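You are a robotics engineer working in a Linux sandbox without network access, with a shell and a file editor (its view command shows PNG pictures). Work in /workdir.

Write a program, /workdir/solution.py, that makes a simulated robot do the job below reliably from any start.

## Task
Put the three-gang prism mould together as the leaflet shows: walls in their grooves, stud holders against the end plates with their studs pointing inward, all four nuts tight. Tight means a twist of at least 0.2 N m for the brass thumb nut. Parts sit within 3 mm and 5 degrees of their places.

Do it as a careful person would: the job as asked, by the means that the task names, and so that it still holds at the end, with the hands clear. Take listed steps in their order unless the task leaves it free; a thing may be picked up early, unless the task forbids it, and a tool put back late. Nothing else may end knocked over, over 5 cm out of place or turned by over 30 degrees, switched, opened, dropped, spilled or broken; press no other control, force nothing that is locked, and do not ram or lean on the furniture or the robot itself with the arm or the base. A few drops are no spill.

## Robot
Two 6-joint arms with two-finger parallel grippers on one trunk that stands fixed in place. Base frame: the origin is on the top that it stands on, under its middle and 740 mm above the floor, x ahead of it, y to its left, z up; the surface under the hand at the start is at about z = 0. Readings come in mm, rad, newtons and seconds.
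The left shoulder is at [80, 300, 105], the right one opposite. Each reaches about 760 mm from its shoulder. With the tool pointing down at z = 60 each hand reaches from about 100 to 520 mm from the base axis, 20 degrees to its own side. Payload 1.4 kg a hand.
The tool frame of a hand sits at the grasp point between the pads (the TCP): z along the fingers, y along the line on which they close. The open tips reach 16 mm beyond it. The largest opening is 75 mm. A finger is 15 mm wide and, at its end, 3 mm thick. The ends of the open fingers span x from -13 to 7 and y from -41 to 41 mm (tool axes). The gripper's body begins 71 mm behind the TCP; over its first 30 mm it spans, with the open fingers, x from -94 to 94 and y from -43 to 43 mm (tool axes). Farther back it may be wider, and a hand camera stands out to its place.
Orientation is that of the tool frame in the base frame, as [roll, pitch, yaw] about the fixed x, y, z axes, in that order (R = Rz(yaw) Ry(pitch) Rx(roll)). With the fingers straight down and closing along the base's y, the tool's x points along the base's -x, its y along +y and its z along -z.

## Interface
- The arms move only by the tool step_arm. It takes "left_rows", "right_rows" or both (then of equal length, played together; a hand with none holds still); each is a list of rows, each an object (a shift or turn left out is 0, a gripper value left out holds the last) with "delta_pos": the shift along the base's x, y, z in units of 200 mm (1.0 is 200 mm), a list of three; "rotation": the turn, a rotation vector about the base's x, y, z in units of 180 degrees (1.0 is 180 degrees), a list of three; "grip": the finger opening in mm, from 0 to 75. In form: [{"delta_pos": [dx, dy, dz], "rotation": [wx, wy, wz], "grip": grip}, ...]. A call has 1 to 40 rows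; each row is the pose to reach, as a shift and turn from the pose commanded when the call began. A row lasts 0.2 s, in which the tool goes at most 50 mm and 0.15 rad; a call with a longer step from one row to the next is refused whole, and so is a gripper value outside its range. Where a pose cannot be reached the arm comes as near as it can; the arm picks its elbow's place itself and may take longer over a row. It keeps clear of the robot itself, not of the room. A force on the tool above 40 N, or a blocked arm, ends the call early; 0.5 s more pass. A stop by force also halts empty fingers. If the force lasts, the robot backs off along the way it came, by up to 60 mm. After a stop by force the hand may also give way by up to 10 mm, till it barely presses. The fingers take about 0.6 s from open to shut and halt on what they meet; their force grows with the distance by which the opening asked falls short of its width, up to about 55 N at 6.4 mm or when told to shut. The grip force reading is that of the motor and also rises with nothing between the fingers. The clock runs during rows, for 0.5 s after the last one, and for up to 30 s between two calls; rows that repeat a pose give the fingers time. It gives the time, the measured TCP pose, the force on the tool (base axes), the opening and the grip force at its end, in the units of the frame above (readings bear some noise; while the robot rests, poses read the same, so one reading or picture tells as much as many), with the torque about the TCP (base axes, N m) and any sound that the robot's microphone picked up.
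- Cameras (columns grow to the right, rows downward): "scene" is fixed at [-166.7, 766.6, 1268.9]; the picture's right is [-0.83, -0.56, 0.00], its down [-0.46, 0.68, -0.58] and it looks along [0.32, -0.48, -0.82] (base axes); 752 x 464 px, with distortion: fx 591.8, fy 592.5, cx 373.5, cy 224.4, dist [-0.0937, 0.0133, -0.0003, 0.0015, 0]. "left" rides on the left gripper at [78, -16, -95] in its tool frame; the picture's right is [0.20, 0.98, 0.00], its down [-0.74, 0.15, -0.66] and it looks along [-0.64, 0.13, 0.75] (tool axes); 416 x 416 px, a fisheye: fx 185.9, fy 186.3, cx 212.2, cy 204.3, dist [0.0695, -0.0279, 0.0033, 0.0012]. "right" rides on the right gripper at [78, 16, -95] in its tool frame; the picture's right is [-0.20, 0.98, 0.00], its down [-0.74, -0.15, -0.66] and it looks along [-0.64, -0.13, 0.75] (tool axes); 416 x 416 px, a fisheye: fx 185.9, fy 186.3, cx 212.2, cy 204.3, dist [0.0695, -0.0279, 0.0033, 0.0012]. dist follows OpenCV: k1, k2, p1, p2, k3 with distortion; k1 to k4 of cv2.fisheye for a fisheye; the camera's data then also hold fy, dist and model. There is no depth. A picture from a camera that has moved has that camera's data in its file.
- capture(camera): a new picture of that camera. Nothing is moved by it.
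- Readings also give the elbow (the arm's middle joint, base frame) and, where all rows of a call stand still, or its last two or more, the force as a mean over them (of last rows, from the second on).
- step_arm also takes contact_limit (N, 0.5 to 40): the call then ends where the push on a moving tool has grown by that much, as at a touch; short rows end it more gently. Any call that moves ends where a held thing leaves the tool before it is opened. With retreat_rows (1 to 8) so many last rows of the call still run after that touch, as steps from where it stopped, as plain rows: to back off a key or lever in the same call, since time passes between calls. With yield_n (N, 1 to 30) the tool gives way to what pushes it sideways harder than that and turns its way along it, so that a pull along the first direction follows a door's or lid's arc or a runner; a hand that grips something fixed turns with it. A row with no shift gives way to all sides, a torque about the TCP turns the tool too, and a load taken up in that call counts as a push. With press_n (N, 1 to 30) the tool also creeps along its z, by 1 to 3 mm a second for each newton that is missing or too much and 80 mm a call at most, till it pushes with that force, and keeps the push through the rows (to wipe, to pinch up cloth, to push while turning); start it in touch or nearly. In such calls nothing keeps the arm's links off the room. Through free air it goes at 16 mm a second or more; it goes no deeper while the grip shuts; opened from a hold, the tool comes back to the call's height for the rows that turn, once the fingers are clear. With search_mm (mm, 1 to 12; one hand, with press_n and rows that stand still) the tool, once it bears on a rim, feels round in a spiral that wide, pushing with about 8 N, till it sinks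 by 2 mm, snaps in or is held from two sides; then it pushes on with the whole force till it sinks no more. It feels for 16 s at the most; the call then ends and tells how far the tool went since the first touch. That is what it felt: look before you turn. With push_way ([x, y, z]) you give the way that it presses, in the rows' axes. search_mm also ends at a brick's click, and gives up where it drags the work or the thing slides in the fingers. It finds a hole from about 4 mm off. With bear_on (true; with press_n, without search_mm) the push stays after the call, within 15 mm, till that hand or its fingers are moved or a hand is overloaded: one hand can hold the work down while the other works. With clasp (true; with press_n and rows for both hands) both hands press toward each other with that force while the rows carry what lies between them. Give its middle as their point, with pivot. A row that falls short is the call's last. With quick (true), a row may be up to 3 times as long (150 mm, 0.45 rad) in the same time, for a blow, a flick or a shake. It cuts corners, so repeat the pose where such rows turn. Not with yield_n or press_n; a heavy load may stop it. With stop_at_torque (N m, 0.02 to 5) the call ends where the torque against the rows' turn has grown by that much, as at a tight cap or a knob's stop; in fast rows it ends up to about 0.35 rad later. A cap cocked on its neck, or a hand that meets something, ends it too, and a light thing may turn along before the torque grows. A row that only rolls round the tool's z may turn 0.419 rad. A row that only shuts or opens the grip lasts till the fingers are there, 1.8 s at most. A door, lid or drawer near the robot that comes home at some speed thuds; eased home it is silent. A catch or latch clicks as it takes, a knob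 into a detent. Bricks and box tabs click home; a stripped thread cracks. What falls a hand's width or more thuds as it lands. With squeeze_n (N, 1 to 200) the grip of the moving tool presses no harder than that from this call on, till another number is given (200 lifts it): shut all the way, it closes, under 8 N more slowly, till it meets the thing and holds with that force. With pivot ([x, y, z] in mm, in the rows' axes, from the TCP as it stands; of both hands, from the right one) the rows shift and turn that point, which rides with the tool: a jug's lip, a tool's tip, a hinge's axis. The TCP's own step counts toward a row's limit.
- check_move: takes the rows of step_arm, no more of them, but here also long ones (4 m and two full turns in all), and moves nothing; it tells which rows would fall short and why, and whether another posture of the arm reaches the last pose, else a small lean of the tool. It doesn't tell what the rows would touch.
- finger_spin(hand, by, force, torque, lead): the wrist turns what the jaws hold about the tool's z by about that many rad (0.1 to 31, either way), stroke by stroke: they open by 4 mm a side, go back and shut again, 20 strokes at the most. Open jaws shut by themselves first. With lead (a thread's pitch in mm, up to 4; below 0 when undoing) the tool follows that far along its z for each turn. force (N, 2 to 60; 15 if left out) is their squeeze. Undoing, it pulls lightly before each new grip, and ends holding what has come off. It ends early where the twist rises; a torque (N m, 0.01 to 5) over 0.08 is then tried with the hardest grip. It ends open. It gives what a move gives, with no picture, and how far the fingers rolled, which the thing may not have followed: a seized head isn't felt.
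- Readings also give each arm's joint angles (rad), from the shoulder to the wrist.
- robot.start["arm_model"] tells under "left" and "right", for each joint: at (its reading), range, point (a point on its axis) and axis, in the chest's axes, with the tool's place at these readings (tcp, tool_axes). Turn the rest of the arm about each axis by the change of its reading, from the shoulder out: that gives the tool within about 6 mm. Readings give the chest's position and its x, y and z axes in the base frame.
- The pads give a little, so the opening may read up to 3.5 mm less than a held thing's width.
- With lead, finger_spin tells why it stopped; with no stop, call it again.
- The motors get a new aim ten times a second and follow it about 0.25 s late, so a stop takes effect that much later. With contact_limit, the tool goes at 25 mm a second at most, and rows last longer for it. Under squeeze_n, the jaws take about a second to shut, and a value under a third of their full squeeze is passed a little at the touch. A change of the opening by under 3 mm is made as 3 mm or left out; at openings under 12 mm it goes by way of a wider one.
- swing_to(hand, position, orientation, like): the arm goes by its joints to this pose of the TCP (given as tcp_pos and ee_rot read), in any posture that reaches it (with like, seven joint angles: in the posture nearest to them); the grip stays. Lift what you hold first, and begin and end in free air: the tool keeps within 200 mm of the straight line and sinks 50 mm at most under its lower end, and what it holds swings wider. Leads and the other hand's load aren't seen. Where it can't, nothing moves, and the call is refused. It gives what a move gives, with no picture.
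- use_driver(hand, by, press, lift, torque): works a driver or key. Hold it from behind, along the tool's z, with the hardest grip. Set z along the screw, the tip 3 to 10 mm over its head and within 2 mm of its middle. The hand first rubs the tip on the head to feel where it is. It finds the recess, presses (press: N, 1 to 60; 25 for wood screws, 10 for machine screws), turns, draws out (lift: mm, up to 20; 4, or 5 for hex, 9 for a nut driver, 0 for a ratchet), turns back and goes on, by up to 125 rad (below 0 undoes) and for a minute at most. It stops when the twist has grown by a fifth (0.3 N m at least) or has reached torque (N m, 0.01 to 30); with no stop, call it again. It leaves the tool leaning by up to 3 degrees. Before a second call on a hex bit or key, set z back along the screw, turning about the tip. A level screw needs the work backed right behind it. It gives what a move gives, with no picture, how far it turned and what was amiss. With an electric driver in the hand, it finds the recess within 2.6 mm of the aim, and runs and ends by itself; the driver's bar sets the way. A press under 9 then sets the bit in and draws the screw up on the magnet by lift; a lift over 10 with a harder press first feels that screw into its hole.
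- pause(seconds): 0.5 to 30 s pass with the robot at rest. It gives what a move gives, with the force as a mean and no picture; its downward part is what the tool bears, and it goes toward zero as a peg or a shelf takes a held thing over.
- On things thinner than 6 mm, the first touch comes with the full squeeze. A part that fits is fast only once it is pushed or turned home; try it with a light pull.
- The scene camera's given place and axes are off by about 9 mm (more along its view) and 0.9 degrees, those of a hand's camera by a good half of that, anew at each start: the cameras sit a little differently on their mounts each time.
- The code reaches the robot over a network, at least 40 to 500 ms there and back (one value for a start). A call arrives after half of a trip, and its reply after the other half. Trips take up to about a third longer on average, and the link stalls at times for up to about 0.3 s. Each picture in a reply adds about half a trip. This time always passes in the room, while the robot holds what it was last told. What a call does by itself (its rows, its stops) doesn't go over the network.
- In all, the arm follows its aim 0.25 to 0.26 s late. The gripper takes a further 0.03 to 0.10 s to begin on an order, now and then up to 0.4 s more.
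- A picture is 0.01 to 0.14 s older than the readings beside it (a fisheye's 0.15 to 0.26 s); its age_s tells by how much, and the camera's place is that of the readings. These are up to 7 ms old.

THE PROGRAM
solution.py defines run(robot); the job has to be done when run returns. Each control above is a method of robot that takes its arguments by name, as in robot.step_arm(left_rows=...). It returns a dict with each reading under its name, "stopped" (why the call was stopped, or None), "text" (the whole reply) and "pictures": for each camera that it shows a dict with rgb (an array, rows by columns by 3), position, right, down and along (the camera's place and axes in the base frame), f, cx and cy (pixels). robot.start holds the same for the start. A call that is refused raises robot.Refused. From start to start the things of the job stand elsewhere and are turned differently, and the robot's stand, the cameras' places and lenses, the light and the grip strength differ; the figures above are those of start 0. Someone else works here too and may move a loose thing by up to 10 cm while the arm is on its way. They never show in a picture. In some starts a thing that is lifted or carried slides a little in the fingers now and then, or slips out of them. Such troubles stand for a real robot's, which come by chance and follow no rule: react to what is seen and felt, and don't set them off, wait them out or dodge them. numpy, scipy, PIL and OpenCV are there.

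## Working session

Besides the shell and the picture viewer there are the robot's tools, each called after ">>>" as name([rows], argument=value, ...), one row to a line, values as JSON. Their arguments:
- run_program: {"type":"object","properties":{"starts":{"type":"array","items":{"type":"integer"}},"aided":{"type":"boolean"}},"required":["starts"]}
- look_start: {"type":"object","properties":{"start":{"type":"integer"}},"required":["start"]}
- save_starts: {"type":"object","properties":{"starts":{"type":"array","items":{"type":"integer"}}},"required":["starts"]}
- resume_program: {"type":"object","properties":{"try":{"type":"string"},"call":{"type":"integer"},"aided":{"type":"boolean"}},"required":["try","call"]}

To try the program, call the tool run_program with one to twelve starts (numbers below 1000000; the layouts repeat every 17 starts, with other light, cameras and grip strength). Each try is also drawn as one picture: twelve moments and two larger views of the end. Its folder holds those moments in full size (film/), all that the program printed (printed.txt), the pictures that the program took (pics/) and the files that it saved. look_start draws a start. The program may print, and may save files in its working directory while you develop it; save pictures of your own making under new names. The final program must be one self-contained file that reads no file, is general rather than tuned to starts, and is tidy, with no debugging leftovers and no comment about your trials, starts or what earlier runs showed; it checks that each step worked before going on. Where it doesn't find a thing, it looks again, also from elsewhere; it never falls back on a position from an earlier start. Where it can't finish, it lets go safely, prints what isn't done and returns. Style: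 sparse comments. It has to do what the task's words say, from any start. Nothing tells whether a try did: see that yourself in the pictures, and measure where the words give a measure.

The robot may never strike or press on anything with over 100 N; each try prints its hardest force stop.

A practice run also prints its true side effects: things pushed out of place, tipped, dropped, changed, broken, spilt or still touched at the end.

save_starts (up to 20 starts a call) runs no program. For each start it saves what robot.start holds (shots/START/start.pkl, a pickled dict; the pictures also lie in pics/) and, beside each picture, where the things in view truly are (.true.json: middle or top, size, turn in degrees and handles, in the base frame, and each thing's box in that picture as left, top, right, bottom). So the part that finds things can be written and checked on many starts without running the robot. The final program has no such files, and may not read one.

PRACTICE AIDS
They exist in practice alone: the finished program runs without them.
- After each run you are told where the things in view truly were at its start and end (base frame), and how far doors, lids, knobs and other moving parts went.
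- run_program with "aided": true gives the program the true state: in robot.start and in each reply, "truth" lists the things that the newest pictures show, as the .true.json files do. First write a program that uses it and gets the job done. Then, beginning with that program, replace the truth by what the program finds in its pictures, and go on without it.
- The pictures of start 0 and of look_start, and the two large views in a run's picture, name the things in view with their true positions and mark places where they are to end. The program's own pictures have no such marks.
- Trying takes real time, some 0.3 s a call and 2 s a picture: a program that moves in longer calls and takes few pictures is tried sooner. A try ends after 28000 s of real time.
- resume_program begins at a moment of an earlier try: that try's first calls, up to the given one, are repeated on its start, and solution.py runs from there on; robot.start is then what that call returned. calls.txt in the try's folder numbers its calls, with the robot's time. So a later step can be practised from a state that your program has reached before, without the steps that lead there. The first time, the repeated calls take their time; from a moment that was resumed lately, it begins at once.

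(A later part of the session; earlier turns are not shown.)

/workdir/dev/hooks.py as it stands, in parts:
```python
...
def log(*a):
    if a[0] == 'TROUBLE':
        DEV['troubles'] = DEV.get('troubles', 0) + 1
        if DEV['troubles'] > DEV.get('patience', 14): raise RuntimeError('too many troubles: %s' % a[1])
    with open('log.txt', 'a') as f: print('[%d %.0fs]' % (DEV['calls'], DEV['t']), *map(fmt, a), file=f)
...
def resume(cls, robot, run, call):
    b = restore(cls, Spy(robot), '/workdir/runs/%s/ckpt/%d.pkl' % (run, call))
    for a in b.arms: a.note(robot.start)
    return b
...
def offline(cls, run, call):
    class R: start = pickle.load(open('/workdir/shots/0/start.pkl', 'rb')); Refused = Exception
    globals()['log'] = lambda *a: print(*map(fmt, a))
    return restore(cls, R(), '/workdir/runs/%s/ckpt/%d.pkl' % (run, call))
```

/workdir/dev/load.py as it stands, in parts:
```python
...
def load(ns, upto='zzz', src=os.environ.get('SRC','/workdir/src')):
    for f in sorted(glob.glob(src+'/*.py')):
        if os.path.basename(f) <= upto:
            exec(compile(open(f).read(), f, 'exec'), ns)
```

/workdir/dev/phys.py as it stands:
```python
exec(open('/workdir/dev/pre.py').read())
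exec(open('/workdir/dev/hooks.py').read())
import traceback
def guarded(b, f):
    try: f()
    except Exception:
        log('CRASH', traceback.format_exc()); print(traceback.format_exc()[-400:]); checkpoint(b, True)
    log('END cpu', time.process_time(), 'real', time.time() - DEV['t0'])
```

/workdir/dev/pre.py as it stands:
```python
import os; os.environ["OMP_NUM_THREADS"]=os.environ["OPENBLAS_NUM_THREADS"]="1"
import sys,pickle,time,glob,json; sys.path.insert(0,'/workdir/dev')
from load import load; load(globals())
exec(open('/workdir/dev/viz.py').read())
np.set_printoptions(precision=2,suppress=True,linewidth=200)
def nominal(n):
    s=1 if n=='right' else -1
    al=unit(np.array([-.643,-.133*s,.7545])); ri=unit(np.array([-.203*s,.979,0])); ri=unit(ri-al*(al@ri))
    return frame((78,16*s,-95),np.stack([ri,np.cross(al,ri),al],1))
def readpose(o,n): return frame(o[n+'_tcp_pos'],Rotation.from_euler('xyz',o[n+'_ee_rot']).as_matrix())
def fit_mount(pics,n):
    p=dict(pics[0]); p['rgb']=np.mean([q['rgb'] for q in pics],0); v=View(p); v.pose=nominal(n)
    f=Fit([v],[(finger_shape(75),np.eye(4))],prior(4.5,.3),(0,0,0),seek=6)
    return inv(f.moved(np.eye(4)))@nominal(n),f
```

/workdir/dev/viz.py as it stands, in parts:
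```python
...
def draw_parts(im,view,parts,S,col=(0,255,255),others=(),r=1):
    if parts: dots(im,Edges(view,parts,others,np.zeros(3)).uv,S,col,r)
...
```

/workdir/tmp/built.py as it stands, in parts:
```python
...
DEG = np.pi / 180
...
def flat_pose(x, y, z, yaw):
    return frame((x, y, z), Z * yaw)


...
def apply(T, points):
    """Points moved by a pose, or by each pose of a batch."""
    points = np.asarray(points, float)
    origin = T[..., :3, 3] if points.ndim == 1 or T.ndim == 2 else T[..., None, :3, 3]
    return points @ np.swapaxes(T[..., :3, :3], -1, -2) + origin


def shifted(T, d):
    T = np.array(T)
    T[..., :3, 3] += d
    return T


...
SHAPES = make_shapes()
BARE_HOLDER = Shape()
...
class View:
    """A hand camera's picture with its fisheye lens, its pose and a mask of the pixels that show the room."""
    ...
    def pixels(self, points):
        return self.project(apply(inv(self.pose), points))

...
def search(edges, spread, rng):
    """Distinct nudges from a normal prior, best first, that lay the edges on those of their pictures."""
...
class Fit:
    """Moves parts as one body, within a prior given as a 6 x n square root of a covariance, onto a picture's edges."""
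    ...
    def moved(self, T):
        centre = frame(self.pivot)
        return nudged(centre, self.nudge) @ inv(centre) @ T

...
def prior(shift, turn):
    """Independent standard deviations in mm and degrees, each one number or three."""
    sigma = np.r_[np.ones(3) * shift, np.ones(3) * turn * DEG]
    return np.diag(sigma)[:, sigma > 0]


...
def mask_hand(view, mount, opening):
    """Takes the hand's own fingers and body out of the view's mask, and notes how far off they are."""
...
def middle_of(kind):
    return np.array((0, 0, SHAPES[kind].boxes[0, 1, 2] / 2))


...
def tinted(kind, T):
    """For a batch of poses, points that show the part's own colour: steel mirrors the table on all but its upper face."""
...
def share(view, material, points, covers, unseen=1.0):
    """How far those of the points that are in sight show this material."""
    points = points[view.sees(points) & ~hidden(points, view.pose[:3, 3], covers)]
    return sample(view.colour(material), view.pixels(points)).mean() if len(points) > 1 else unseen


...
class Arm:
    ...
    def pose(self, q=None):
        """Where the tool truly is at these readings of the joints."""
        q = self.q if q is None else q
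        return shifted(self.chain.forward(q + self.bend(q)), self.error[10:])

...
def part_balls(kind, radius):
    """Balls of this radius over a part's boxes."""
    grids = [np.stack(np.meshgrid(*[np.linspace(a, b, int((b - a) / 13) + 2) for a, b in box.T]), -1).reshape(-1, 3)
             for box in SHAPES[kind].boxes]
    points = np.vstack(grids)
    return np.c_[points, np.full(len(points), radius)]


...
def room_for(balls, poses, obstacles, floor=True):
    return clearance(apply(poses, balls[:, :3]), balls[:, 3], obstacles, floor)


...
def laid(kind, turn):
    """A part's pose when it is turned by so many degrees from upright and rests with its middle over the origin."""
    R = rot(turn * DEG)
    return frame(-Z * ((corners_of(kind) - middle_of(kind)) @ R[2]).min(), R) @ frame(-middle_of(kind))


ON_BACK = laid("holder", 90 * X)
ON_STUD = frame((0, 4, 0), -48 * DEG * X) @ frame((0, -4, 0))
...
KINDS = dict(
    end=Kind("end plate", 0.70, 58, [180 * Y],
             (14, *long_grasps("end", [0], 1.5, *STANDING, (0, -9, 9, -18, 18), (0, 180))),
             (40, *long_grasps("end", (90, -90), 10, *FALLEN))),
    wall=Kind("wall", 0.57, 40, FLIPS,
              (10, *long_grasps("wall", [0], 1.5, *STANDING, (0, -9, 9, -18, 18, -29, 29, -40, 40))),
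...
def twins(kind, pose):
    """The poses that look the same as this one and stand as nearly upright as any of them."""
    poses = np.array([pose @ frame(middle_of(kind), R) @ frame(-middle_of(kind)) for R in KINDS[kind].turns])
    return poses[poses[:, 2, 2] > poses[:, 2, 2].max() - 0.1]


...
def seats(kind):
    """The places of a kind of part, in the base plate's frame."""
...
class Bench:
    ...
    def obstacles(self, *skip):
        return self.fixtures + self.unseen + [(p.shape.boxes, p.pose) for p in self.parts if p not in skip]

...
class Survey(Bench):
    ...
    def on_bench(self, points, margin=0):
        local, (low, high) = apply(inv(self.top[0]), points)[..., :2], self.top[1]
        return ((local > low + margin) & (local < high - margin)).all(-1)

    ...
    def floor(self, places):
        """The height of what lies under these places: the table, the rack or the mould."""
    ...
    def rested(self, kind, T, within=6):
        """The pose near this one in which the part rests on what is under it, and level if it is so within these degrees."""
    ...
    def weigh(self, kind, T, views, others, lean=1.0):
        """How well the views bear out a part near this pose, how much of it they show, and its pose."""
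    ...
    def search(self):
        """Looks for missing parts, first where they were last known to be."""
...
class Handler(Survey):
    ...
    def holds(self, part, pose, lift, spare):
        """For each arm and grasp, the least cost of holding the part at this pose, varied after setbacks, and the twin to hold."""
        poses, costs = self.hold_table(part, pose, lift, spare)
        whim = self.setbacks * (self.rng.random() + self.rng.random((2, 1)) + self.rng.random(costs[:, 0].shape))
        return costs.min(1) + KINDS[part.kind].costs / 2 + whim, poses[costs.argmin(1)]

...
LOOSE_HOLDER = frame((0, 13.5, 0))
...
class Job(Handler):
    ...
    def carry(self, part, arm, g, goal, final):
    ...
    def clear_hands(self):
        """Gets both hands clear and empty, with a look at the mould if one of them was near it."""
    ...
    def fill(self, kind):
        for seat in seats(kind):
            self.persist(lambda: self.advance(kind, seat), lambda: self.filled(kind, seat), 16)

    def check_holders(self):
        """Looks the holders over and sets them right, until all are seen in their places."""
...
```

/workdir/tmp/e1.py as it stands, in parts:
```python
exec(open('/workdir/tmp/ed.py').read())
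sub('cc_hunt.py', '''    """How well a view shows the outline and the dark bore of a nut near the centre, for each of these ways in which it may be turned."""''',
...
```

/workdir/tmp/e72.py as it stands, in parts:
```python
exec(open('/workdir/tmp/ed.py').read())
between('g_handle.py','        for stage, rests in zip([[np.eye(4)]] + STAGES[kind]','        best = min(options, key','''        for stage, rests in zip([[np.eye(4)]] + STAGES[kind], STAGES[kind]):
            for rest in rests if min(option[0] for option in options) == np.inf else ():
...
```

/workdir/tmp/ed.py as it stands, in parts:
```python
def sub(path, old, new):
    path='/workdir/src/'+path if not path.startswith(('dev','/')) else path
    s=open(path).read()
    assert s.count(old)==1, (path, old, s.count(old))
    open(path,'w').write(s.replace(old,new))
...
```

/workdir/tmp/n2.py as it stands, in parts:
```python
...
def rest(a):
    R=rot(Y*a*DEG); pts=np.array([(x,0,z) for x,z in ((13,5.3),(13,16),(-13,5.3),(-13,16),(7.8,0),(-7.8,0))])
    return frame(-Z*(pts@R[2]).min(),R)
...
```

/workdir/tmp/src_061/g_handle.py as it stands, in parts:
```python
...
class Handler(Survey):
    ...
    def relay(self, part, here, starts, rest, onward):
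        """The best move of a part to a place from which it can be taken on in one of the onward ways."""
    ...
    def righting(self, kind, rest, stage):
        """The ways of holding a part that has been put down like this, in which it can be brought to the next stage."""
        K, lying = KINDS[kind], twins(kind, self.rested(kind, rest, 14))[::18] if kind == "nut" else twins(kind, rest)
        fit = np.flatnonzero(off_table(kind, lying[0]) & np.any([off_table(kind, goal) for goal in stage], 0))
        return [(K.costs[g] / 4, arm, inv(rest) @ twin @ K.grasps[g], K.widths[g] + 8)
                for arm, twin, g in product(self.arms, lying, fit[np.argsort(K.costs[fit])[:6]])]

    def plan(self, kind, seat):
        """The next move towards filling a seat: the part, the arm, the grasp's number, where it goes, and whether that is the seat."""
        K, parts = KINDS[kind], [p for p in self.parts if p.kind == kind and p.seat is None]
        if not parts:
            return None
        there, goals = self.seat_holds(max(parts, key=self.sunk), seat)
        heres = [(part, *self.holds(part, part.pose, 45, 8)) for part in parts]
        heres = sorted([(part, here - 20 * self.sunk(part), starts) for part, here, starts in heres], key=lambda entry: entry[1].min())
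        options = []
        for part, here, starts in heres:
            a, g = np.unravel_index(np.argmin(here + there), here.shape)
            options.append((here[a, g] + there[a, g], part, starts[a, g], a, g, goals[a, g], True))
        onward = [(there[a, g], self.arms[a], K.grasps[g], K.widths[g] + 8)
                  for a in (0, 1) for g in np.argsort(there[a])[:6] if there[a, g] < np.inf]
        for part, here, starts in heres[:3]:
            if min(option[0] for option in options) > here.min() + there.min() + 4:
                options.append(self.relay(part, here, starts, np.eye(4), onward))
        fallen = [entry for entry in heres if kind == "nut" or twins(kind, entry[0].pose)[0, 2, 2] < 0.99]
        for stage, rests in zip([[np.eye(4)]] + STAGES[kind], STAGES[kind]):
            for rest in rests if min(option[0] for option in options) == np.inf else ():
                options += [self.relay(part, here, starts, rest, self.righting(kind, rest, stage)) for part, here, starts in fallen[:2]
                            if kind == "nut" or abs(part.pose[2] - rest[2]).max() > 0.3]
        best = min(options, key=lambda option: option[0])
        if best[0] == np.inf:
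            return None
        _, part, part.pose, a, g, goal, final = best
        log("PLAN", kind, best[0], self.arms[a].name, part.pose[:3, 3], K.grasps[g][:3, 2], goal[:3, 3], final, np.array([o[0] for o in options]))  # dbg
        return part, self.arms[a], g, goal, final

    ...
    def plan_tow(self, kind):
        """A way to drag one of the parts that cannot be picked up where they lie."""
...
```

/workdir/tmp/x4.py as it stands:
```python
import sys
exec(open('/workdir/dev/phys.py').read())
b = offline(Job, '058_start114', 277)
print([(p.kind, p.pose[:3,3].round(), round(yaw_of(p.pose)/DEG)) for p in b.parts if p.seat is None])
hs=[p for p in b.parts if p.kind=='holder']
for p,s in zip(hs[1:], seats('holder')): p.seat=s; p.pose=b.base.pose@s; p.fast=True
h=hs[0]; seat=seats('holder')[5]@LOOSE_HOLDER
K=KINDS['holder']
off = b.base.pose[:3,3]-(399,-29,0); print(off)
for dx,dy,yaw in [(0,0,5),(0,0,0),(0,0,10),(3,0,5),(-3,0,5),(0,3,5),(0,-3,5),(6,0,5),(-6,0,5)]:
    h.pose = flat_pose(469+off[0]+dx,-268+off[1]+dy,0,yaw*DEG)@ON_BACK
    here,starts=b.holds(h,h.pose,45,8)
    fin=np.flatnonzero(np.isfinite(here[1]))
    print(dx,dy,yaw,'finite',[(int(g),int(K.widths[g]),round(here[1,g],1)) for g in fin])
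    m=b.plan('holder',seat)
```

View /workdir/tmp/cs.png

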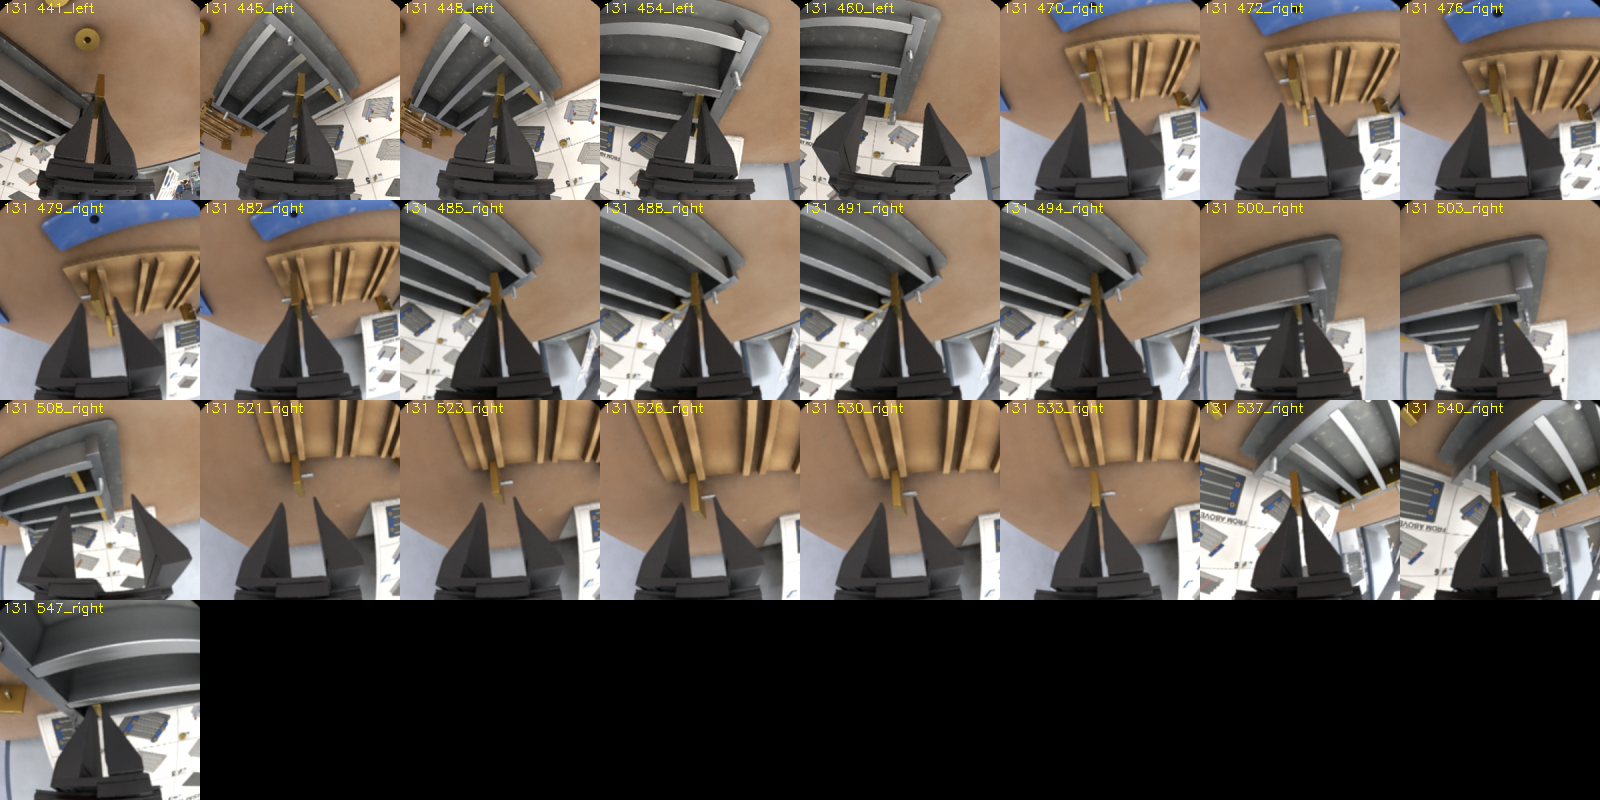

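```bash
cd /workdir; python3 - <<'EOF'
exec(open('/workdir/tmp/ed.py').read())
sub('g_handle.py', '''                options += [self.relay(part, here, starts, rest, self.righting(kind, rest, stage)) for part, here, starts in fallen[:2]
                            if kind == "nut" or abs(part.pose[2] - rest[2]).max() > 0.3]
''', '''                options += [self.relay(part, here, starts, rest, self.righting(kind, rest, stage)) for part, here, starts in fallen[:2]]
''')
EOF
python3 tmp/x4.py | cut -c1-150 | grep -v "^\["
cat > tmp/mc.py <<'EOF'
import sys
exec(open('/workdir/dev/phys.py').read())
kind, seed, N = sys.argv[1], int(sys.argv[2]), int(sys.argv[3])
rng=np.random.default_rng(seed)
runs={}
for d in sorted(glob.glob('/workdir/runs/04[23]_*')+glob.glob('/workdir/runs/036_*')+glob.glob('/workdir/runs/052_*')):
    cs=sorted(int(os.path.basename(c)[:-4]) for c in glob.glob(d+'/ckpt/*.pkl'))
    if cs: runs[int(d.split('start')[1])%17]=(os.path.basename(d),cs[0])
RESTS_={'holder':dict(back=ON_BACK,stud=ON_STUD,up=np.eye(4)),'nut':dict(up=np.eye(4),side=laid('nut',90*Y),over=laid('nut',180*Y)),
        'bar':dict(up=np.eye(4),side=laid('bar',90*X)),'wall':dict(up=np.eye(4),side=laid('wall',90*X)),'end':dict(up=np.eye(4),side=laid('end',90*X),side2=laid('end',-90*X))}[kind]
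for n in range(N):
    lay=rng.choice(sorted(runs)); b=offline(Job,*runs[lay]); globals()['log']=lambda *a:0
    for k in KINDS:
        ps=[p for p in b.parts if p.kind==k]; ss=seats(k)
        if k==kind:
            i=rng.integers(len(ss)); part=ps[0]; seat=ss[i]; ps=ps[1:]; ss=ss[:i]+ss[i+1:]
        for p,s in zip(ps,ss): p.seat=s; p.pose=b.base.pose@s; p.fast=True
        if k==kind: break
    name=rng.choice(list(RESTS_)); rest=RESTS_[name]
    while True:
        x,y,yaw=rng.uniform(130,540),rng.uniform(-480,400),rng.uniform(0,2*np.pi)
        T=flat_pose(x,y,0,yaw)@rest
        balls=part_balls(kind,0)
        if b.on_bench(apply(T,balls[:,:3]),10).all() and room_for(balls,T[None],b.obstacles(part),False)[0]>1 and b.floor(apply(T,balls[:,:3])[:,:2]).max()==0 \
           and min(np.hypot(x-80,y-300),np.hypot(x-80,y+300))<480: break
    gapp=room_for(balls,T[None],b.obstacles(part),False)[0]
    part.pose=T; out=[]; t=time.process_time(); s=seat@LOOSE_HOLDER if kind=='holder' else seat
    for step in range(6):
        m=b.plan(kind,s)
        if m:
            _,arm,g,goal,final=m
            out.append('OK' if final else 'r(%.1f)'%goal[2,2])
            if final: break
            part.pose=b.rested(kind,goal,14)
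        else:
            m=b.plan_tow(kind); out.append('t' if m else 'DEAD')
            if not m: break
            m[1].pose=m[-1]
    print(lay,runs[lay][0],runs[lay][1],name,'%.1f %.1f %.1f'%(x,y,yaw/DEG),'gap %.0f'%gapp,' '.join(out),'%.0fs'%(time.process_time()-t),flush=True)
EOF
(timeout 540 python3 tmp/mc.py holder 0 200 > tmp/mc_h0.txt 2>&1 & timeout 540 python3 tmp/mc.py holder 1 200 > tmp/mc_h1.txt 2>&1; wait); cat tmp/mc_h?.txt | wc -l; cat tmp/mc_h?.txt | grep -v "OK" ; cat tmp/mc_h?.txt | awk '{s=$4; for(i=10;i<NF;i++) s=s" "$i; print s}' | sort | uniq -c
```

```text
0 0 5 finite [(19, 6, 3.8), (20, 6, 3.7), (21, 6, 4.1), (22, 6, 4.1), (23, 6, 4.6), (24, 6, 5.2), (27, 6, 4.0), (28, 6, 3.8), (29, 6, 4.4), (30, 6, 4.
PLAN holder 10.84 right [ 498.48 -262.91    4.  ] [ 0.   -0.94 -0.34] [ 276.89 -140.25    4.  ] False [  inf   inf 10.84   inf]
0 0 0 finite [(19, 6, 3.8), (20, 6, 3.7), (21, 6, 4.0), (22, 6, 4.0), (23, 6, 4.2), (24, 6, 4.4), (27, 6, 4.0), (28, 6, 3.8), (29, 6, 4.3), (30, 6, 4.
PLAN holder 13.50 right [ 479.06 -245.11    4.  ] [-0.   -0.81 -0.59] [ 260. -120.    0.] False [ inf 13.5]
0 0 10 finite [(19, 6, 3.8), (20, 6, 3.7), (21, 6, 4.0), (22, 6, 4.0), (23, 6, 4.2), (24, 6, 4.5), (27, 6, 4.0), (28, 6, 3.8), (29, 6, 4.3), (30, 6, 4
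PLAN holder 10.84 right [ 498.26 -261.22    4.  ] [ 0.   -0.94 -0.34] [ 276.89 -140.25    4.  ] False [  inf   inf 10.84   inf]
3 0 5 finite [(19, 6, 3.8), (20, 6, 3.7), (21, 6, 4.1), (22, 6, 4.1), (23, 6, 4.8), (24, 6, 5.4), (27, 6, 4.0), (28, 6, 3.8), (29, 6, 4.5), (30, 6, 4.
PLAN holder 10.84 right [ 501.48 -262.91    4.  ] [ 0.   -0.94 -0.34] [ 276.89 -140.25    4.  ] False [  inf   inf 10.84   inf]
-3 0 5 finite [(19, 6, 3.8), (20, 6, 3.7), (21, 6, 4.0), (22, 6, 4.0), (23, 6, 4.5), (24, 6, 5.0), (27, 6, 4.0), (28, 6, 3.8), (29, 6, 4.3), (30, 6, 4
PLAN holder 10.84 right [ 495.48 -262.91    4.  ] [ 0.   -0.94 -0.34] [ 276.89 -140.25    4.  ] False [  inf   inf 10.84   inf]
0 3 5 finite [(19, 6, 3.8), (20, 6, 3.7), (21, 6, 4.1), (22, 6, 4.1), (23, 6, 4.6), (24, 6, 5.1), (27, 6, 4.0), (28, 6, 3.8), (29, 6, 4.4), (30, 6, 4.
PLAN holder 10.84 right [ 498.48 -259.91    4.  ] [ 0.   -0.94 -0.34] [ 276.89 -140.25    4.  ] False [  inf   inf 10.84   inf]
0 -3 5 finite [(19, 6, 3.8), (20, 6, 3.7), (21, 6, 4.1), (22, 6, 4.1), (23, 6, 4.6), (24, 6, 5.1), (27, 6, 4.0), (28, 6, 3.8), (29, 6, 4.4), (30, 6, 4
PLAN holder 10.84 right [ 498.48 -265.91    4.  ] [ 0.   -0.94 -0.34] [ 276.89 -140.25    4.  ] False [  inf   inf 10.84   inf]
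6 0 5 finite [(19, 6, 3.8), (20, 6, 3.7), (21, 6, 4.2), (22, 6, 4.2), (23, 6, 4.9), (27, 6, 4.0), (28, 6, 3.8), (29, 6, 4.6), (30, 6, 4.6)]
PLAN holder 10.84 right [ 504.48 -262.91    4.  ] [ 0.   -0.94 -0.34] [ 276.89 -140.25    4.  ] False [  inf   inf 10.84   inf]
-6 0 5 finite [(19, 6, 3.8), (20, 6, 3.7), (21, 6, 4.0), (22, 6, 4.0), (23, 6, 4.5), (24, 6, 4.9), (27, 6, 4.0), (28, 6, 3.8), (29, 6, 4.2), (30, 6, 4
PLAN holder 10.84 right [ 492.48 -262.91    4.  ] [ 0.   -0.94 -0.34] [ 276.89 -140.25    4.  ] False [  inf   inf 10.84   inf]
400
7 052_start92 85 stud 157.1 260.4 24.0 gap 16 DEAD 0s
1 043_start86 80 stud 273.7 -329.5 141.0 gap 5 DEAD 0s
2 043_start70 83 back 146.7 -309.3 340.2 gap 12 DEAD 0s
12 052_start97 90 stud 238.5 278.8 97.4 gap 30 DEAD 0s
0 043_start68 89 stud 221.2 185.7 42.2 gap 30 DEAD 0s
1 043_start86 80 back 135.8 -381.7 58.0 gap 11 DEAD 0s
1 043_start86 80 stud 185.8 219.1 54.6 gap 30 DEAD 0s
11 052_start96 89 stud 528.4 201.7 284.8 gap 6 DEAD 0s
2 043_start70 83 back 148.9 -326.1 69.0 gap 14 DEAD 0s
9 052_start94 104 stud 160.5 -419.2 32.4 gap 29 DEAD 0s
3 052_start88 94 back 148.3 242.3 85.3 gap 20 DEAD 0s
1 043_start86 80 stud 161.7 273.9 113.5 gap 14 DEAD 0s
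3 052_start88 94 up 138.3 352.8 54.4 gap 14 DEAD 0s
      4 back DEAD
      1 back r(0.0) r(0.0) r(1.0) OK
      8 back r(0.0) r(1.0) OK
    106 back r(1.0) OK
      8 stud DEAD
     31 stud OK
      4 stud r(0.7) OK
      1 stud r(0.7) r(1.0) OK
     92 stud r(1.0) OK
      1 up DEAD
     74 up OK
     70 up r(1.0) OK
```

```bash
cd /workdir; (timeout 560 python3 tmp/mc.py nut 0 200 > tmp/mc_n0.txt 2>&1 & (timeout 180 python3 tmp/mc.py bar 1 120 > tmp/mc_b0.txt 2>&1; timeout 190 python3 tmp/mc.py wall 1 120 > tmp/mc_w0.txt 2>&1; timeout 190 python3 tmp/mc.py end 1 120 > tmp/mc_e0.txt 2>&1); wait); for k in n b w e; do echo == $k; grep -v "OK" tmp/mc_${k}0.txt; cat tmp/mc_${k}0.txt | awk '{s=$4; for(i=10;i<NF;i++) s=s" "$i; print s}' | sort | uniq -c; done
```

```text
== n
9 052_start94 104 up 131.1 274.5 12.1 gap 9 DEAD 4s
     11 over r(-0.2) r(1.0) OK
      6 side r(-0.2) r(1.0) OK
      1 side r(0.0) r(1.0) OK
      7 side r(1.0) OK
      1 up DEAD
      7 up OK
      1 up r(1.0) OK
== b
13 052_start98 91 side 160.0 -253.1 274.7 gap 23 DEAD 0s
12 052_start97 90 side 143.9 -315.6 242.9 gap 1 DEAD 0s
7 052_start92 85 side 520.3 -344.2 183.7 gap 30 DEAD 3s
1 043_start86 80 side 238.4 -226.3 35.2 gap 18 DEAD 0s
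      4 side DEAD
     20 side r(0.0) OK
      9 side r(0.0) r(1.0) OK
      9 up OK
      9 up r(1.0) OK
      1 up t OK
== w
0 043_start68 89 side 515.8 -302.9 355.8 gap 6 DEAD 0s
12 052_start97 90 side 148.9 -326.1 69.0 gap 2 DEAD 1s
1 043_start86 80 side 238.4 -226.3 35.2 gap 11 DEAD 1s
      3 side DEAD
     23 side r(0.0) OK
      5 side r(0.0) r(1.0) OK
     20 up OK
      5 up r(1.0) OK
      1 up t OK
      1 up t r(1.0) OK
== e
5 052_start90 88 side2 138.1 -225.9 281.1 gap 13 DEAD 0s
5 052_start90 88 side 491.9 -297.4 202.2 gap 2 DEAD 1s
2 043_start70 83 side2 140.5 -332.2 269.8 gap 10 DEAD 0s
15 043_start66 108 side2 144.5 -448.4 16.2 gap 11 DEAD 1s
16 036_start50 88 side2 349.0 -462.2 340.7 gap 25 DEAD 1s
7 052_start92 85 side 528.6 -272.1 139.4 gap 13 DEAD 1s
5 052_start90 88 side 538.7 -255.0 198.5 gap 3 DEAD 0s
      3 side DEAD
      2 side r(0.0) OK
     23 side r(0.0) r(1.0) OK
      4 side2 DEAD
     26 side2 r(0.0) r(1.0) OK
     19 up OK
     11 up r(1.0) OK
      1 up t OK
```

```bash
cd /workdir; grep -E "PLAN|CHECKPOINT" runs/052_start88/log.txt | cut -c1-140 | sed -n 18,34p
```

```text
[310 707s] PLAN wall 1.34 right [171.94   1.38   0.  ] [ 0.  0. -1.] [382.84 -79.91  10.  ] True [ 1.34 10.76]
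[343 769s] CHECKPOINT 343
[343 769s] PLAN wall 7.31 left [549.07 258.51   0.  ] [-0.31  0.   -0.95] [200.  30.   0.] False [8.76 7.31]
[365 819s] CHECKPOINT 365
[365 819s] PLAN wall 1.42 right [200.6   29.53   0.  ] [ 0.  0. -1.] [333.21 -85.96  10.  ] True [1.42]
[380 845s] CHECKPOINT 380
[383 849s] PLAN wall 4.14 right [204.86  29.91   0.  ] [ 0.  0. -1.] [333.21 -85.96  10.  ] True [4.14]
[412 902s] CHECKPOINT 412
[412 902s] PLAN holder 6.74 right [ 328.93 -272.16    8.  ] [-0.41  0.   -0.91] [448.76  -0.85  10.  ] True [6.74 6.74 6.75  inf  inf  inf]
[454 983s] CHECKPOINT 454
[454 983s] PLAN holder 3.57 right [ 328.39 -332.69    8.  ] [-0.31  0.   -0.95] [399.12  -6.9   10.  ] True [3.57 3.58  inf  inf  inf]
[496 1063s] CHECKPOINT 496
[496 1063s] PLAN holder 2.17 right [ 329.93 -393.15    8.  ] [-0.1   0.   -0.99] [349.49 -12.95  10.  ] True [2.17  inf  inf  inf]
[535 1140s] CHECKPOINT 535
[535 1140s] PLAN holder 2.77 right [ 396.76 -270.57    8.  ] [ 0.21  0.   -0.98] [ 465.82 -140.81   10.  ] True [2.77 2.78  inf]
[576 1219s] CHECKPOINT 576
[576 1219s] PLAN holder 1.82 right [ 401.04 -331.03    8.  ] [ 0.1   0.   -0.99] [ 416.19 -146.86   10.  ] True [1.82  inf]
```

```bash
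cd /workdir; cat > solution.py <<'EOF'
exec(open('/workdir/dev/phys.py').read())
def run(robot):
    b = resume(Job, robot, '052_start88', 576)
    def script():
        for rest in (ON_BACK, ON_BACK, ON_STUD, ON_STUD, ON_STUD):
            part = min([p for p in b.parts if p.kind == 'holder' and p.seat is None], key=lambda p: twins('holder', p.pose)[0, 2, 2])
            here, starts = b.holds(part, part.pose, 45, 8)
            b.setbacks = 1
            best = b.relay(part, here, starts, rest, b.righting('holder', rest, [np.eye(4)]))
            log('FORCED', part.pose[:3, 3], part.pose[2], best[0], rest[2])
            if best[0] == np.inf: continue
            _, part, part.pose, a, g, goal, final = best
            log('PLAN', a, g, KINDS['holder'].widths[g], goal[:3, 3])
            try: b.carry(part, b.arms[a], g, goal, final)
            except Trouble as t:
                log('TROUBLE', t); b.clear_hands(); b.search()
        b.fill('holder'); b.check_holders()
    guarded(b, script)
EOF
```

```text
(no output)
```

>>> resume_program(try="052_start88", call=576)

```text
start 88: the program ran to its end; ended at 1547 s after 159 calls; force stops 0; side effects: none; picture: runs/062_start88/film.png
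truly, at the start (base frame, mm): studded base plate middle [385.0, -78.0, 34.0], turned -84.0 degrees; grooved end plate middle [397.0, 420.0, 20.0], turned 52.0 degrees; grooved end plate middle [231.0, 317.0, 20.0], turned 84.0 degrees; mould wall middle [217.0, 189.0, 20.0], turned -82.0 degrees; mould wall middle [288.0, 167.0, 20.0], turned -108.0 degrees; mould wall middle [361.0, 164.0, 20.0], turned -85.0 degrees; mould wall middle [531.0, 253.0, 20.0], turned -120.0 degrees; brass stud holder middle [304.0, -280.0, 28.0], turned -88.0 degrees; brass stud holder middle [306.0, -340.0, 28.0], turned -88.0 degrees; brass stud holder middle [307.0, -400.0, 28.0], turned -88.0 degrees; brass stud holder middle [376.0, -263.0, 28.0], turned 92.0 degrees; brass stud holder middle [377.0, -323.0, 28.0], turned 92.0 degrees; brass stud holder middle [435.0, -348.0, 12.0], turned 160.0 degrees; blue clamp bar middle [443.0, -501.0, 5.0], turned -92.0 degrees; blue clamp bar middle [182.0, -573.0, 5.0], turned 7.0 degrees; brass thumb nut middle [137.0, -57.0, 8.0], turned -148.0 degrees
truly, at the end (base frame, mm): studded base plate middle [385.0, -79.0, 34.0], turned -84.0 degrees; grooved end plate middle [375.0, 16.0, 30.0], turned 96.0 degrees; grooved end plate middle [396.0, -173.0, 30.0], turned -84.0 degrees; mould wall middle [460.0, -70.0, 30.0], turned -84.0 degrees; mould wall middle [410.0, -76.0, 30.0], turned -84.0 degrees; mould wall middle [361.0, -81.0, 30.0], turned -83.0 degrees; mould wall middle [311.0, -87.0, 30.0], turned 96.0 degrees; brass stud holder middle [427.0, 3.0, 30.0], turned -84.0 degrees; brass stud holder middle [377.0, -3.0, 30.0], turned -84.0 degrees; brass stud holder middle [327.0, -9.0, 30.0], turned -84.0 degrees;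 brass stud holder middle [444.0, -149.0, 30.0], turned 97.0 degrees; brass stud holder middle [394.0, -155.0, 30.0], turned 96.0 degrees; brass stud holder middle [345.0, -160.0, 30.0], turned 96.0 degrees; blue clamp bar middle [443.0, -501.0, 5.0], turned -92.0 degrees; blue clamp bar middle [182.0, -573.0, 5.0], turned 7.0 degrees; brass thumb nut middle [137.0, -57.0, 8.0], turned -148.0 degrees
```

```bash
cd /workdir; cp tmp/built.py solution.py; grep -E "FORCED|PLAN|TROUBLE|STOPPED|set down|review holder True|closed|LOST|TEXT" runs/062_start88/log.txt | cut -c1-170 | grep -v "TEXT.*press" | head -60
```

```text
[576 0s] FORCED [ 461.62 -331.43    4.  ] [-0.  1.  0.  4.] 11.08 [0. 1. 0. 4.]
[576 0s] PLAN 1 28 6 [193.33  18.32   4.  ]
[577 1224s] TEXT head pan, tilt: [-0.169, 1.007]
[578 1225s] TEXT head pan, tilt: [-0.169, 1.007]
[579 1228s] TEXT head pan, tilt: [-0.169, 1.007]
[580 1230s] TEXT head pan, tilt: [-0.169, 1.007]
[581 1230s] review holder True 0.93 [0.47] 85.70 [ 0.8   0.16 -2.18]
[582 1232s] TEXT head pan, tilt: [-0.169, 1.007]
[584 1234s] TEXT head pan, tilt: [-0.169, 1.007]
[586 1237s] TEXT head pan, tilt: [-0.169, 1.007]
[586 1237s] closed 4.80 53.20
[587 1239s] TEXT head pan, tilt: [-0.169, 1.007]
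[589 1242s] TEXT head pan, tilt: [-0.169, 1.007]
[590 1248s] TEXT head pan, tilt: [-0.169, 1.007]
[591 1250s] TEXT head pan, tilt: [-0.169, 1.007]
[593 1253s] TEXT head pan, tilt: [-0.169, 1.007]
[594 1254s] TEXT head pan, tilt: [-0.169, 1.007]
[595 1257s] TEXT head pan, tilt: [-0.169, 1.007]
[596 1258s] TEXT head pan, tilt: [-0.169, 1.007]
[596 1258s] set down [ 1.65  2.6   4.72  0.48 -0.31  0.03]
[597 1260s] TEXT head pan, tilt: [-0.169, 1.007]
[598 1262s] TEXT head pan, tilt: [-0.169, 1.007]
[598 1262s] FORCED [194.98  20.92   4.  ] [0. 1. 0. 4.] 11.85 [0. 1. 0. 4.]
[598 1262s] PLAN 0 28 6 [309.2  176.61   4.  ]
[599 1267s] TEXT head pan, tilt: [-0.169, 1.007]
[600 1273s] TEXT head pan, tilt: [-0.169, 1.007]
[601 1278s] TEXT head pan, tilt: [-0.169, 1.007]
[602 1278s] review holder True 0.94 [0.55] 108.70 [ -1.79 -10.04   0.22]
[603 1281s] TEXT head pan, tilt: [-0.169, 1.007]
[605 1284s] TEXT head pan, tilt: [-0.169, 1.007]
[606 1285s] TEXT head pan, tilt: [-0.169, 1.007]
[607 1286s] TEXT head pan, tilt: [-0.169, 1.007]
[609 1288s] TEXT head pan, tilt: [-0.169, 1.007]
[610 1290s] TEXT head pan, tilt: [-0.169, 1.007]
[611 1291s] TEXT head pan, tilt: [-0.169, 1.007]
[613 1294s] TEXT head pan, tilt: [-0.169, 1.007]
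[613 1294s] closed 4.80 52.90
[614 1296s] TEXT head pan, tilt: [-0.169, 1.007]
[616 1298s] TEXT head pan, tilt: [-0.169, 1.007]
[617 1302s] TEXT head pan, tilt: [-0.169, 1.007]
[618 1304s] TEXT head pan, tilt: [-0.169, 1.007]
[620 1307s] TEXT head pan, tilt: [-0.169, 1.007]
[621 1308s] TEXT head pan, tilt: [-0.169, 1.007]
[622 1311s] TEXT head pan, tilt: [-0.169, 1.007]
[623 1312s] TEXT head pan, tilt: [-0.169, 1.007]
[623 1312s] set down [ 1.7  -1.11  0.11 -0.22 -0.31  0.25]
[624 1314s] TEXT head pan, tilt: [-0.169, 1.007]
[625 1316s] TEXT head pan, tilt: [-0.169, 1.007]
[625 1316s] FORCED [310.91 175.51   4.  ] [0. 1. 0. 4.] inf [ 0.   -0.74  0.67  2.97]
[625 1316s] FORCED [310.91 175.51   4.  ] [0. 1. 0. 4.] inf [ 0.   -0.74  0.67  2.97]
[625 1316s] FORCED [310.91 175.51   4.  ] [0. 1. 0. 4.] inf [ 0.   -0.74  0.67  2.97]
[625 1316s] PLAN holder 1.82 right [ 399.62 -333.12    8.  ] [ 0.1   0.   -0.99] [ 416.19 -146.86   10.  ] True [1.82  inf]
[626 1318s] TEXT head pan, tilt: [-0.169, 1.007]
[627 1322s] TEXT head pan, tilt: [-0.169, 1.007]
[628 1325s] TEXT head pan, tilt: [-0.169, 1.007]
[629 1325s] review holder True 1.00 [0.52, 0.33] 82.23 [-4.33  2.66  1.37]
[630 1327s] TEXT head pan, tilt: [-0.169, 1.007]
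[632 1330s] TEXT head pan, tilt: [-0.169, 1.007]
[633 1331s] TEXT head pan, tilt: [-0.169, 1.007]
[634 1333s] TEXT head pan, tilt: [-0.169, 1.007]
```

```bash
cd /workdir; grep -E "FORCED|PLAN|TROUBLE|STOPPED|set down|review holder True|closed|LOST" runs/062_start88/log.txt | cut -c1-170 | tail -9; for d in runs/049_* runs/052_*; do echo -n "$(basename $d): "; grep "review holder True" $d/log.txt | sed 's/.*True [0-9.]* \[//; s/[],].*//' | tr '\n' ' '; echo " lost: $(grep -c 'LOST holder' $d/log.txt)"; done; grep -n "def share" -A16 src/*.py; grep -n "def tinted" -A10 src/*.py; grep -n "def colour" -A22 src/c_view.py
```

```text
[629 1325s] review holder True 1.00 [0.52, 0.33] 82.23 [-4.33  2.66  1.37]
[636 1335s] closed 7.30 53.00
[663 1394s] PLAN holder 11.06 left [288.39 159.59   4.  ] [ 0.   -0.72 -0.69] [ 170. -120.    0.] False [  inf 11.06]
[667 1405s] review holder True 0.88 [0.95] 49.37 [ 0.99  0.89 -1.76]
[674 1415s] closed 4.80 53.00
[686 1444s] set down [ 0.48 -8.69  1.91 -1.75 -0.36 -0.23]
[688 1448s] PLAN holder 1.53 right [ 170.48 -128.69    0.  ] [ 0.1   0.   -0.99] [ 366.56 -152.92   10.  ] True [1.53]
[692 1459s] review holder True 1.00 [0.6, 0.47] 81.07 [1.1  8.65 2.36]
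[701 1471s] closed 7.30 53.60
049_start120: 0.65 0.82 0.79 0.7 0.9 0.7 0.76 0.81 0.72 0.73  lost: 0
049_start76:  lost: 0
049_start77: 0.33 0.61 0.64 0.64 0.64 0.61 0.52 0.63 0.75  lost: 0
049_start78: 0.66 0.71 0.66 0.61 0.6 0.76 0.68  lost: 0
049_start79: 0.59 0.63 0.63 0.57 0.63 0.53  lost: 0
049_start80: 0.68 0.64 0.58 0.66 0.64 0.77 0.66 0.87 0.74  lost: 0
049_start81: 0.62 0.61 0.62 0.69 0.56 0.67 0.63 0.66  lost: 0
049_start82: 0.71 0.66 0.63 0.51 0.59 0.62 0.69  lost: 0
049_start83: 0.71 0.66 0.67 0.63 0.64 0.68  lost: 0
049_start84: 0.51 0.74 0.58 0.61 0.56 0.54 0.63 0.71  lost: 0
049_start85: 0.59 0.0 0.58 0.61 0.57 0.63 0.59 0.61 0.72 0.63 0.72  lost: 1
049_start87: 0.51 0.69 0.59 0.67 0.63 0.6 0.64 0.68 0.64 0.66  lost: 0
052_start88: 0.68 0.58 0.61 0.53 0.44 0.37 0.93 0.51 0.49 0.52  lost: 3
052_start89: 0.66 0.63 0.74 0.55 0.62 0.52  lost: 0
052_start90: 0.74 0.77 0.6 0.55 0.62 0.58 0.72  lost: 0
052_start91: 0.61 0.61 0.5 0.49 0.54 0.56  lost: 0
052_start92: 0.55 0.0 0.35 0.56 0.64 0.66 0.8 0.73 0.51 0.66 0.79  lost: 2
052_start93: 0.65 0.64 0.6 0.78 0.68 0.73 0.62 0.75 0.67 0.73 0.7 0.71  lost: 0
052_start94: 0.57 0.58 0.63 0.61 0.63 0.58 0.53 0.57 0.71 0.6  lost: 2
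052_start95: 0.66 0.6 0.56 0.51 0.5 0.67 0.68  lost: 0
052_start96: 0.71 0.75 0.66 0.65 0.6 0.65  lost: 0
052_start97: 0.52 0.66 0.63 0.76 0.57 0.63 0.65 0.79 0.81 0.7  lost: 0
052_start98: 0.68 0.63 0.74 0.75 0.66 0.66 0.69 0.72  lost: 0
052_start99: 0.74 0.73 0.61 0.58 0.66 0.64 0.65  lost: 0
src/cc_hunt.py:44:def share(view, material, points, covers, unseen=1.0):
src/cc_hunt.py-45-    """How far those of the points that are in sight show this material."""
src/cc_hunt.py-46-    points = points[view.sees(points) & ~hidden(points, view.pose[:3, 3], covers)]
src/cc_hunt.py-47-    return sample(view.colour(material), view.pixels(points)).mean() if len(points) > 1 else unseen
src/cc_hunt.py-48-
src/cc_hunt.py-49-
src/cc_hunt.py-50-def blot(view, mask, centres, radii):
src/cc_hunt.py-51-    """Clears from the mask what these balls cover."""
src/cc_hunt.py-52-    P = apply(inv(view.pose), centres)
src/cc_hunt.py-53-    distance = np.linalg.norm(P, axis=1)
src/cc_hunt.py-54-    for uv, radius, far, ahead in zip(view.project(P), np.broadcast_to(radii, len(P)), distance, P[:, 2] > 0):
src/cc_hunt.py-55-        if ahead and far > 1.3 * radius:
src/cc_hunt.py-56-            cv2.circle(mask, tuple(int(c) for c in uv), int(1.05 * view.focal[0] * np.arcsin(radius / far) + 1), 0, -1)
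src/cc_hunt.py-57-    return mask
src/cc_hunt.py-58-
src/cc_hunt.py-59-
src/cc_hunt.py-60-def nut_likeness(view, centre, turns):
src/cc_hunt.py:19:def tinted(kind, T):
src/cc_hunt.py-20-    """For a batch of poses, points that show the part's own colour: steel mirrors the table on all but its upper face."""
src/cc_hunt.py-21-    shape, middle = SHAPES[kind], middle_of(kind)
src/cc_hunt.py-22-    points = 0.65 * (shape.samples[np.linspace(0, len(shape.samples) - 1, 24).astype(int), 0] - middle)
src/cc_hunt.py-23-    if kind in ("end", "wall"):
src/cc_hunt.py-24-        up = T[..., None, 2, :3]
src/cc_hunt.py-25-        points = np.where(np.abs(up) == np.abs(up).max(-1, keepdims=True), np.sign(up) * (90, 5, HEIGHT / 2), points * (1.3, 0.5, 1))
src/cc_hunt.py-26-    return apply(T, middle + points)
src/cc_hunt.py-27-
src/cc_hunt.py-28-
src/cc_hunt.py-29-def rivals(kind, T):
100:    def colour(self, material):
101-        """From 0 to 1, how well each pixel shows this material."""
102-        return self.tints[material] / np.float32(255)
103-
104-    def match(self, blur, uv, normal):
105-        """How well the picture shows edges with these normals at these pixels: about 1 on a clear edge."""
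106-        found, a, b = sample(self.field(blur), uv), normal[..., 0], normal[..., 1]
107-        return np.minimum(found[..., 0] * (a * a - b * b) + found[..., 1] * 2 * a * b, 1)
108-
109-
110-def steps(change, colour):
111-    """A change of colour, weighted so that a change of tint counts more than one of light."""
112-    light = change.mean(-1, keepdims=True)
113-    return np.concatenate([light, 1.15 * (change - light * colour / (colour.mean(-1, keepdims=True) + 5))], -1)
114-
115-
116-def clearness(strength):
117-    return strength ** 2 / (strength ** 2 + 4.0 ** 2)
118-
119-
120-class Edges:
121-    """The edges of some parts as a view should show them, and the steps in colour found across them."""
122-    STEP = 0.5
```

```bash
cd /workdir; cat > tmp/x5.py <<'EOF'
exec(open('/workdir/dev/phys.py').read())
b = offline(Job, '058_start114', 277)
tiles=[]
for n in (586,645,647,665,700,705,710,714,732):
    f='/workdir/runs/061_start131/pics/%d_right'%n
    d=json.load(open(f+'.json')); d['rgb']=cv2.imread(f+'.png')[...,::-1].copy()
    v=View(d); mask_hand(v,b.arms[1].mount,40); v.open=v.clear.copy()
    T0=flat_pose(469,-268,0,5*DEG)@ON_BACK
    best=(0,)
    rng=np.random.default_rng(0)
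    for dx in range(-36,37,9):
        for dy in range(-36,37,9):
            T=shifted(T0,np.array([dx,dy,0.]))
            fit=Fit([v],[(SHAPES['holder'],T)],prior(8,5),apply(T,middle_of('holder')),seek=5)
            if fit.seen>10: best=max(best,(fit.merit,fit.moved(T),fit),key=lambda e:e[0])
    T=best[1]
    m=b.weigh('holder',T,[v],[],1.0)
    stud=apply(T,np.linspace((0,8,19.5),(0,16,19.5),6))
    print(n,'fit merit %.2f'%best[0],'weigh %.2f seen %.0f'%m[:2],'brass %.2f'%share(v,'brass',tinted('holder',T),[]),'steel %.2f'%share(v,'steel',stud,[(BARE_HOLDER,T)],0.3),apply(T,middle_of('holder')), 'dist', np.linalg.norm(v.pose[:3,3]-T[:3,3]).round())
    im=up(v.rgb,4); draw_parts(im,v,[(SHAPES['holder'],T)],4); u=(v.pixels(apply(T,middle_of('holder'))[None])[0]*4).astype(int)
    im=cv2.copyMakeBorder(im,150,150,150,150,0); tiles.append(im[u[1]:u[1]+300,u[0]:u[0]+300])
cv2.imwrite('/workdir/tmp/x5.png',np.vstack([np.hstack(tiles[i:i+3]) for i in (0,3,6)]))
EOF
python3 tmp/x5.py
```

```text
Traceback (most recent call last):
  File "/workdir/tmp/x5.py", line 7, in <module>
    v=View(d); mask_hand(v,b.arms[1].mount,40); v.open=v.clear.copy()
TypeError: View.__init__() missing 1 required positional argument: 'pose'
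```

View /workdir/tmp/x5.png

```text
The path /workdir/tmp/x5.png does not exist. Please provide a valid path.
```

```bash
cd /workdir; sed -i "s/v=View(d);/v=View(d, frame(d['position'], np.stack([unit(np.array(d[k])) for k in ('right','down','along')],1)));/" tmp/x5.py; python3 tmp/x5.py
```

```text
586 fit merit 0.71 weigh 0.73 seen 60 brass 0.90 steel 0.42 [ 450.38 -276.75   -5.01] dist 271.0
645 fit merit 0.76 weigh 0.58 seen 38 brass 0.98 steel 0.17 [ 463.03 -239.74    3.94] dist 316.0
647 fit merit 0.69 weigh 0.55 seen 32 brass 0.96 steel 0.20 [ 448.49 -254.99    4.21] dist 347.0
665 fit merit 0.72 weigh 0.50 seen 42 brass 0.92 steel 0.10 [ 452.74 -241.66   -0.17] dist 352.0
700 fit merit 0.68 weigh 0.51 seen 97 brass 0.96 steel 0.13 [ 463.69 -272.64  -15.64] dist 167.0
705 fit merit 0.91 weigh 0.91 seen 71 brass 1.00 steel 0.86 [ 472.75 -277.43    2.88] dist 177.0
710 fit merit 0.77 weigh 0.56 seen 48 brass 0.97 steel 0.11 [ 451.32 -279.32    0.38] dist 264.0
714 fit merit 0.91 weigh 0.74 seen 28 brass 1.00 steel 0.21 [ 446.12 -246.04   -6.97] dist 343.0
732 fit merit 0.63 weigh 0.41 seen 29 brass 0.92 steel 0.03 [ 441.7  -258.63   -8.63] dist 381.0
```

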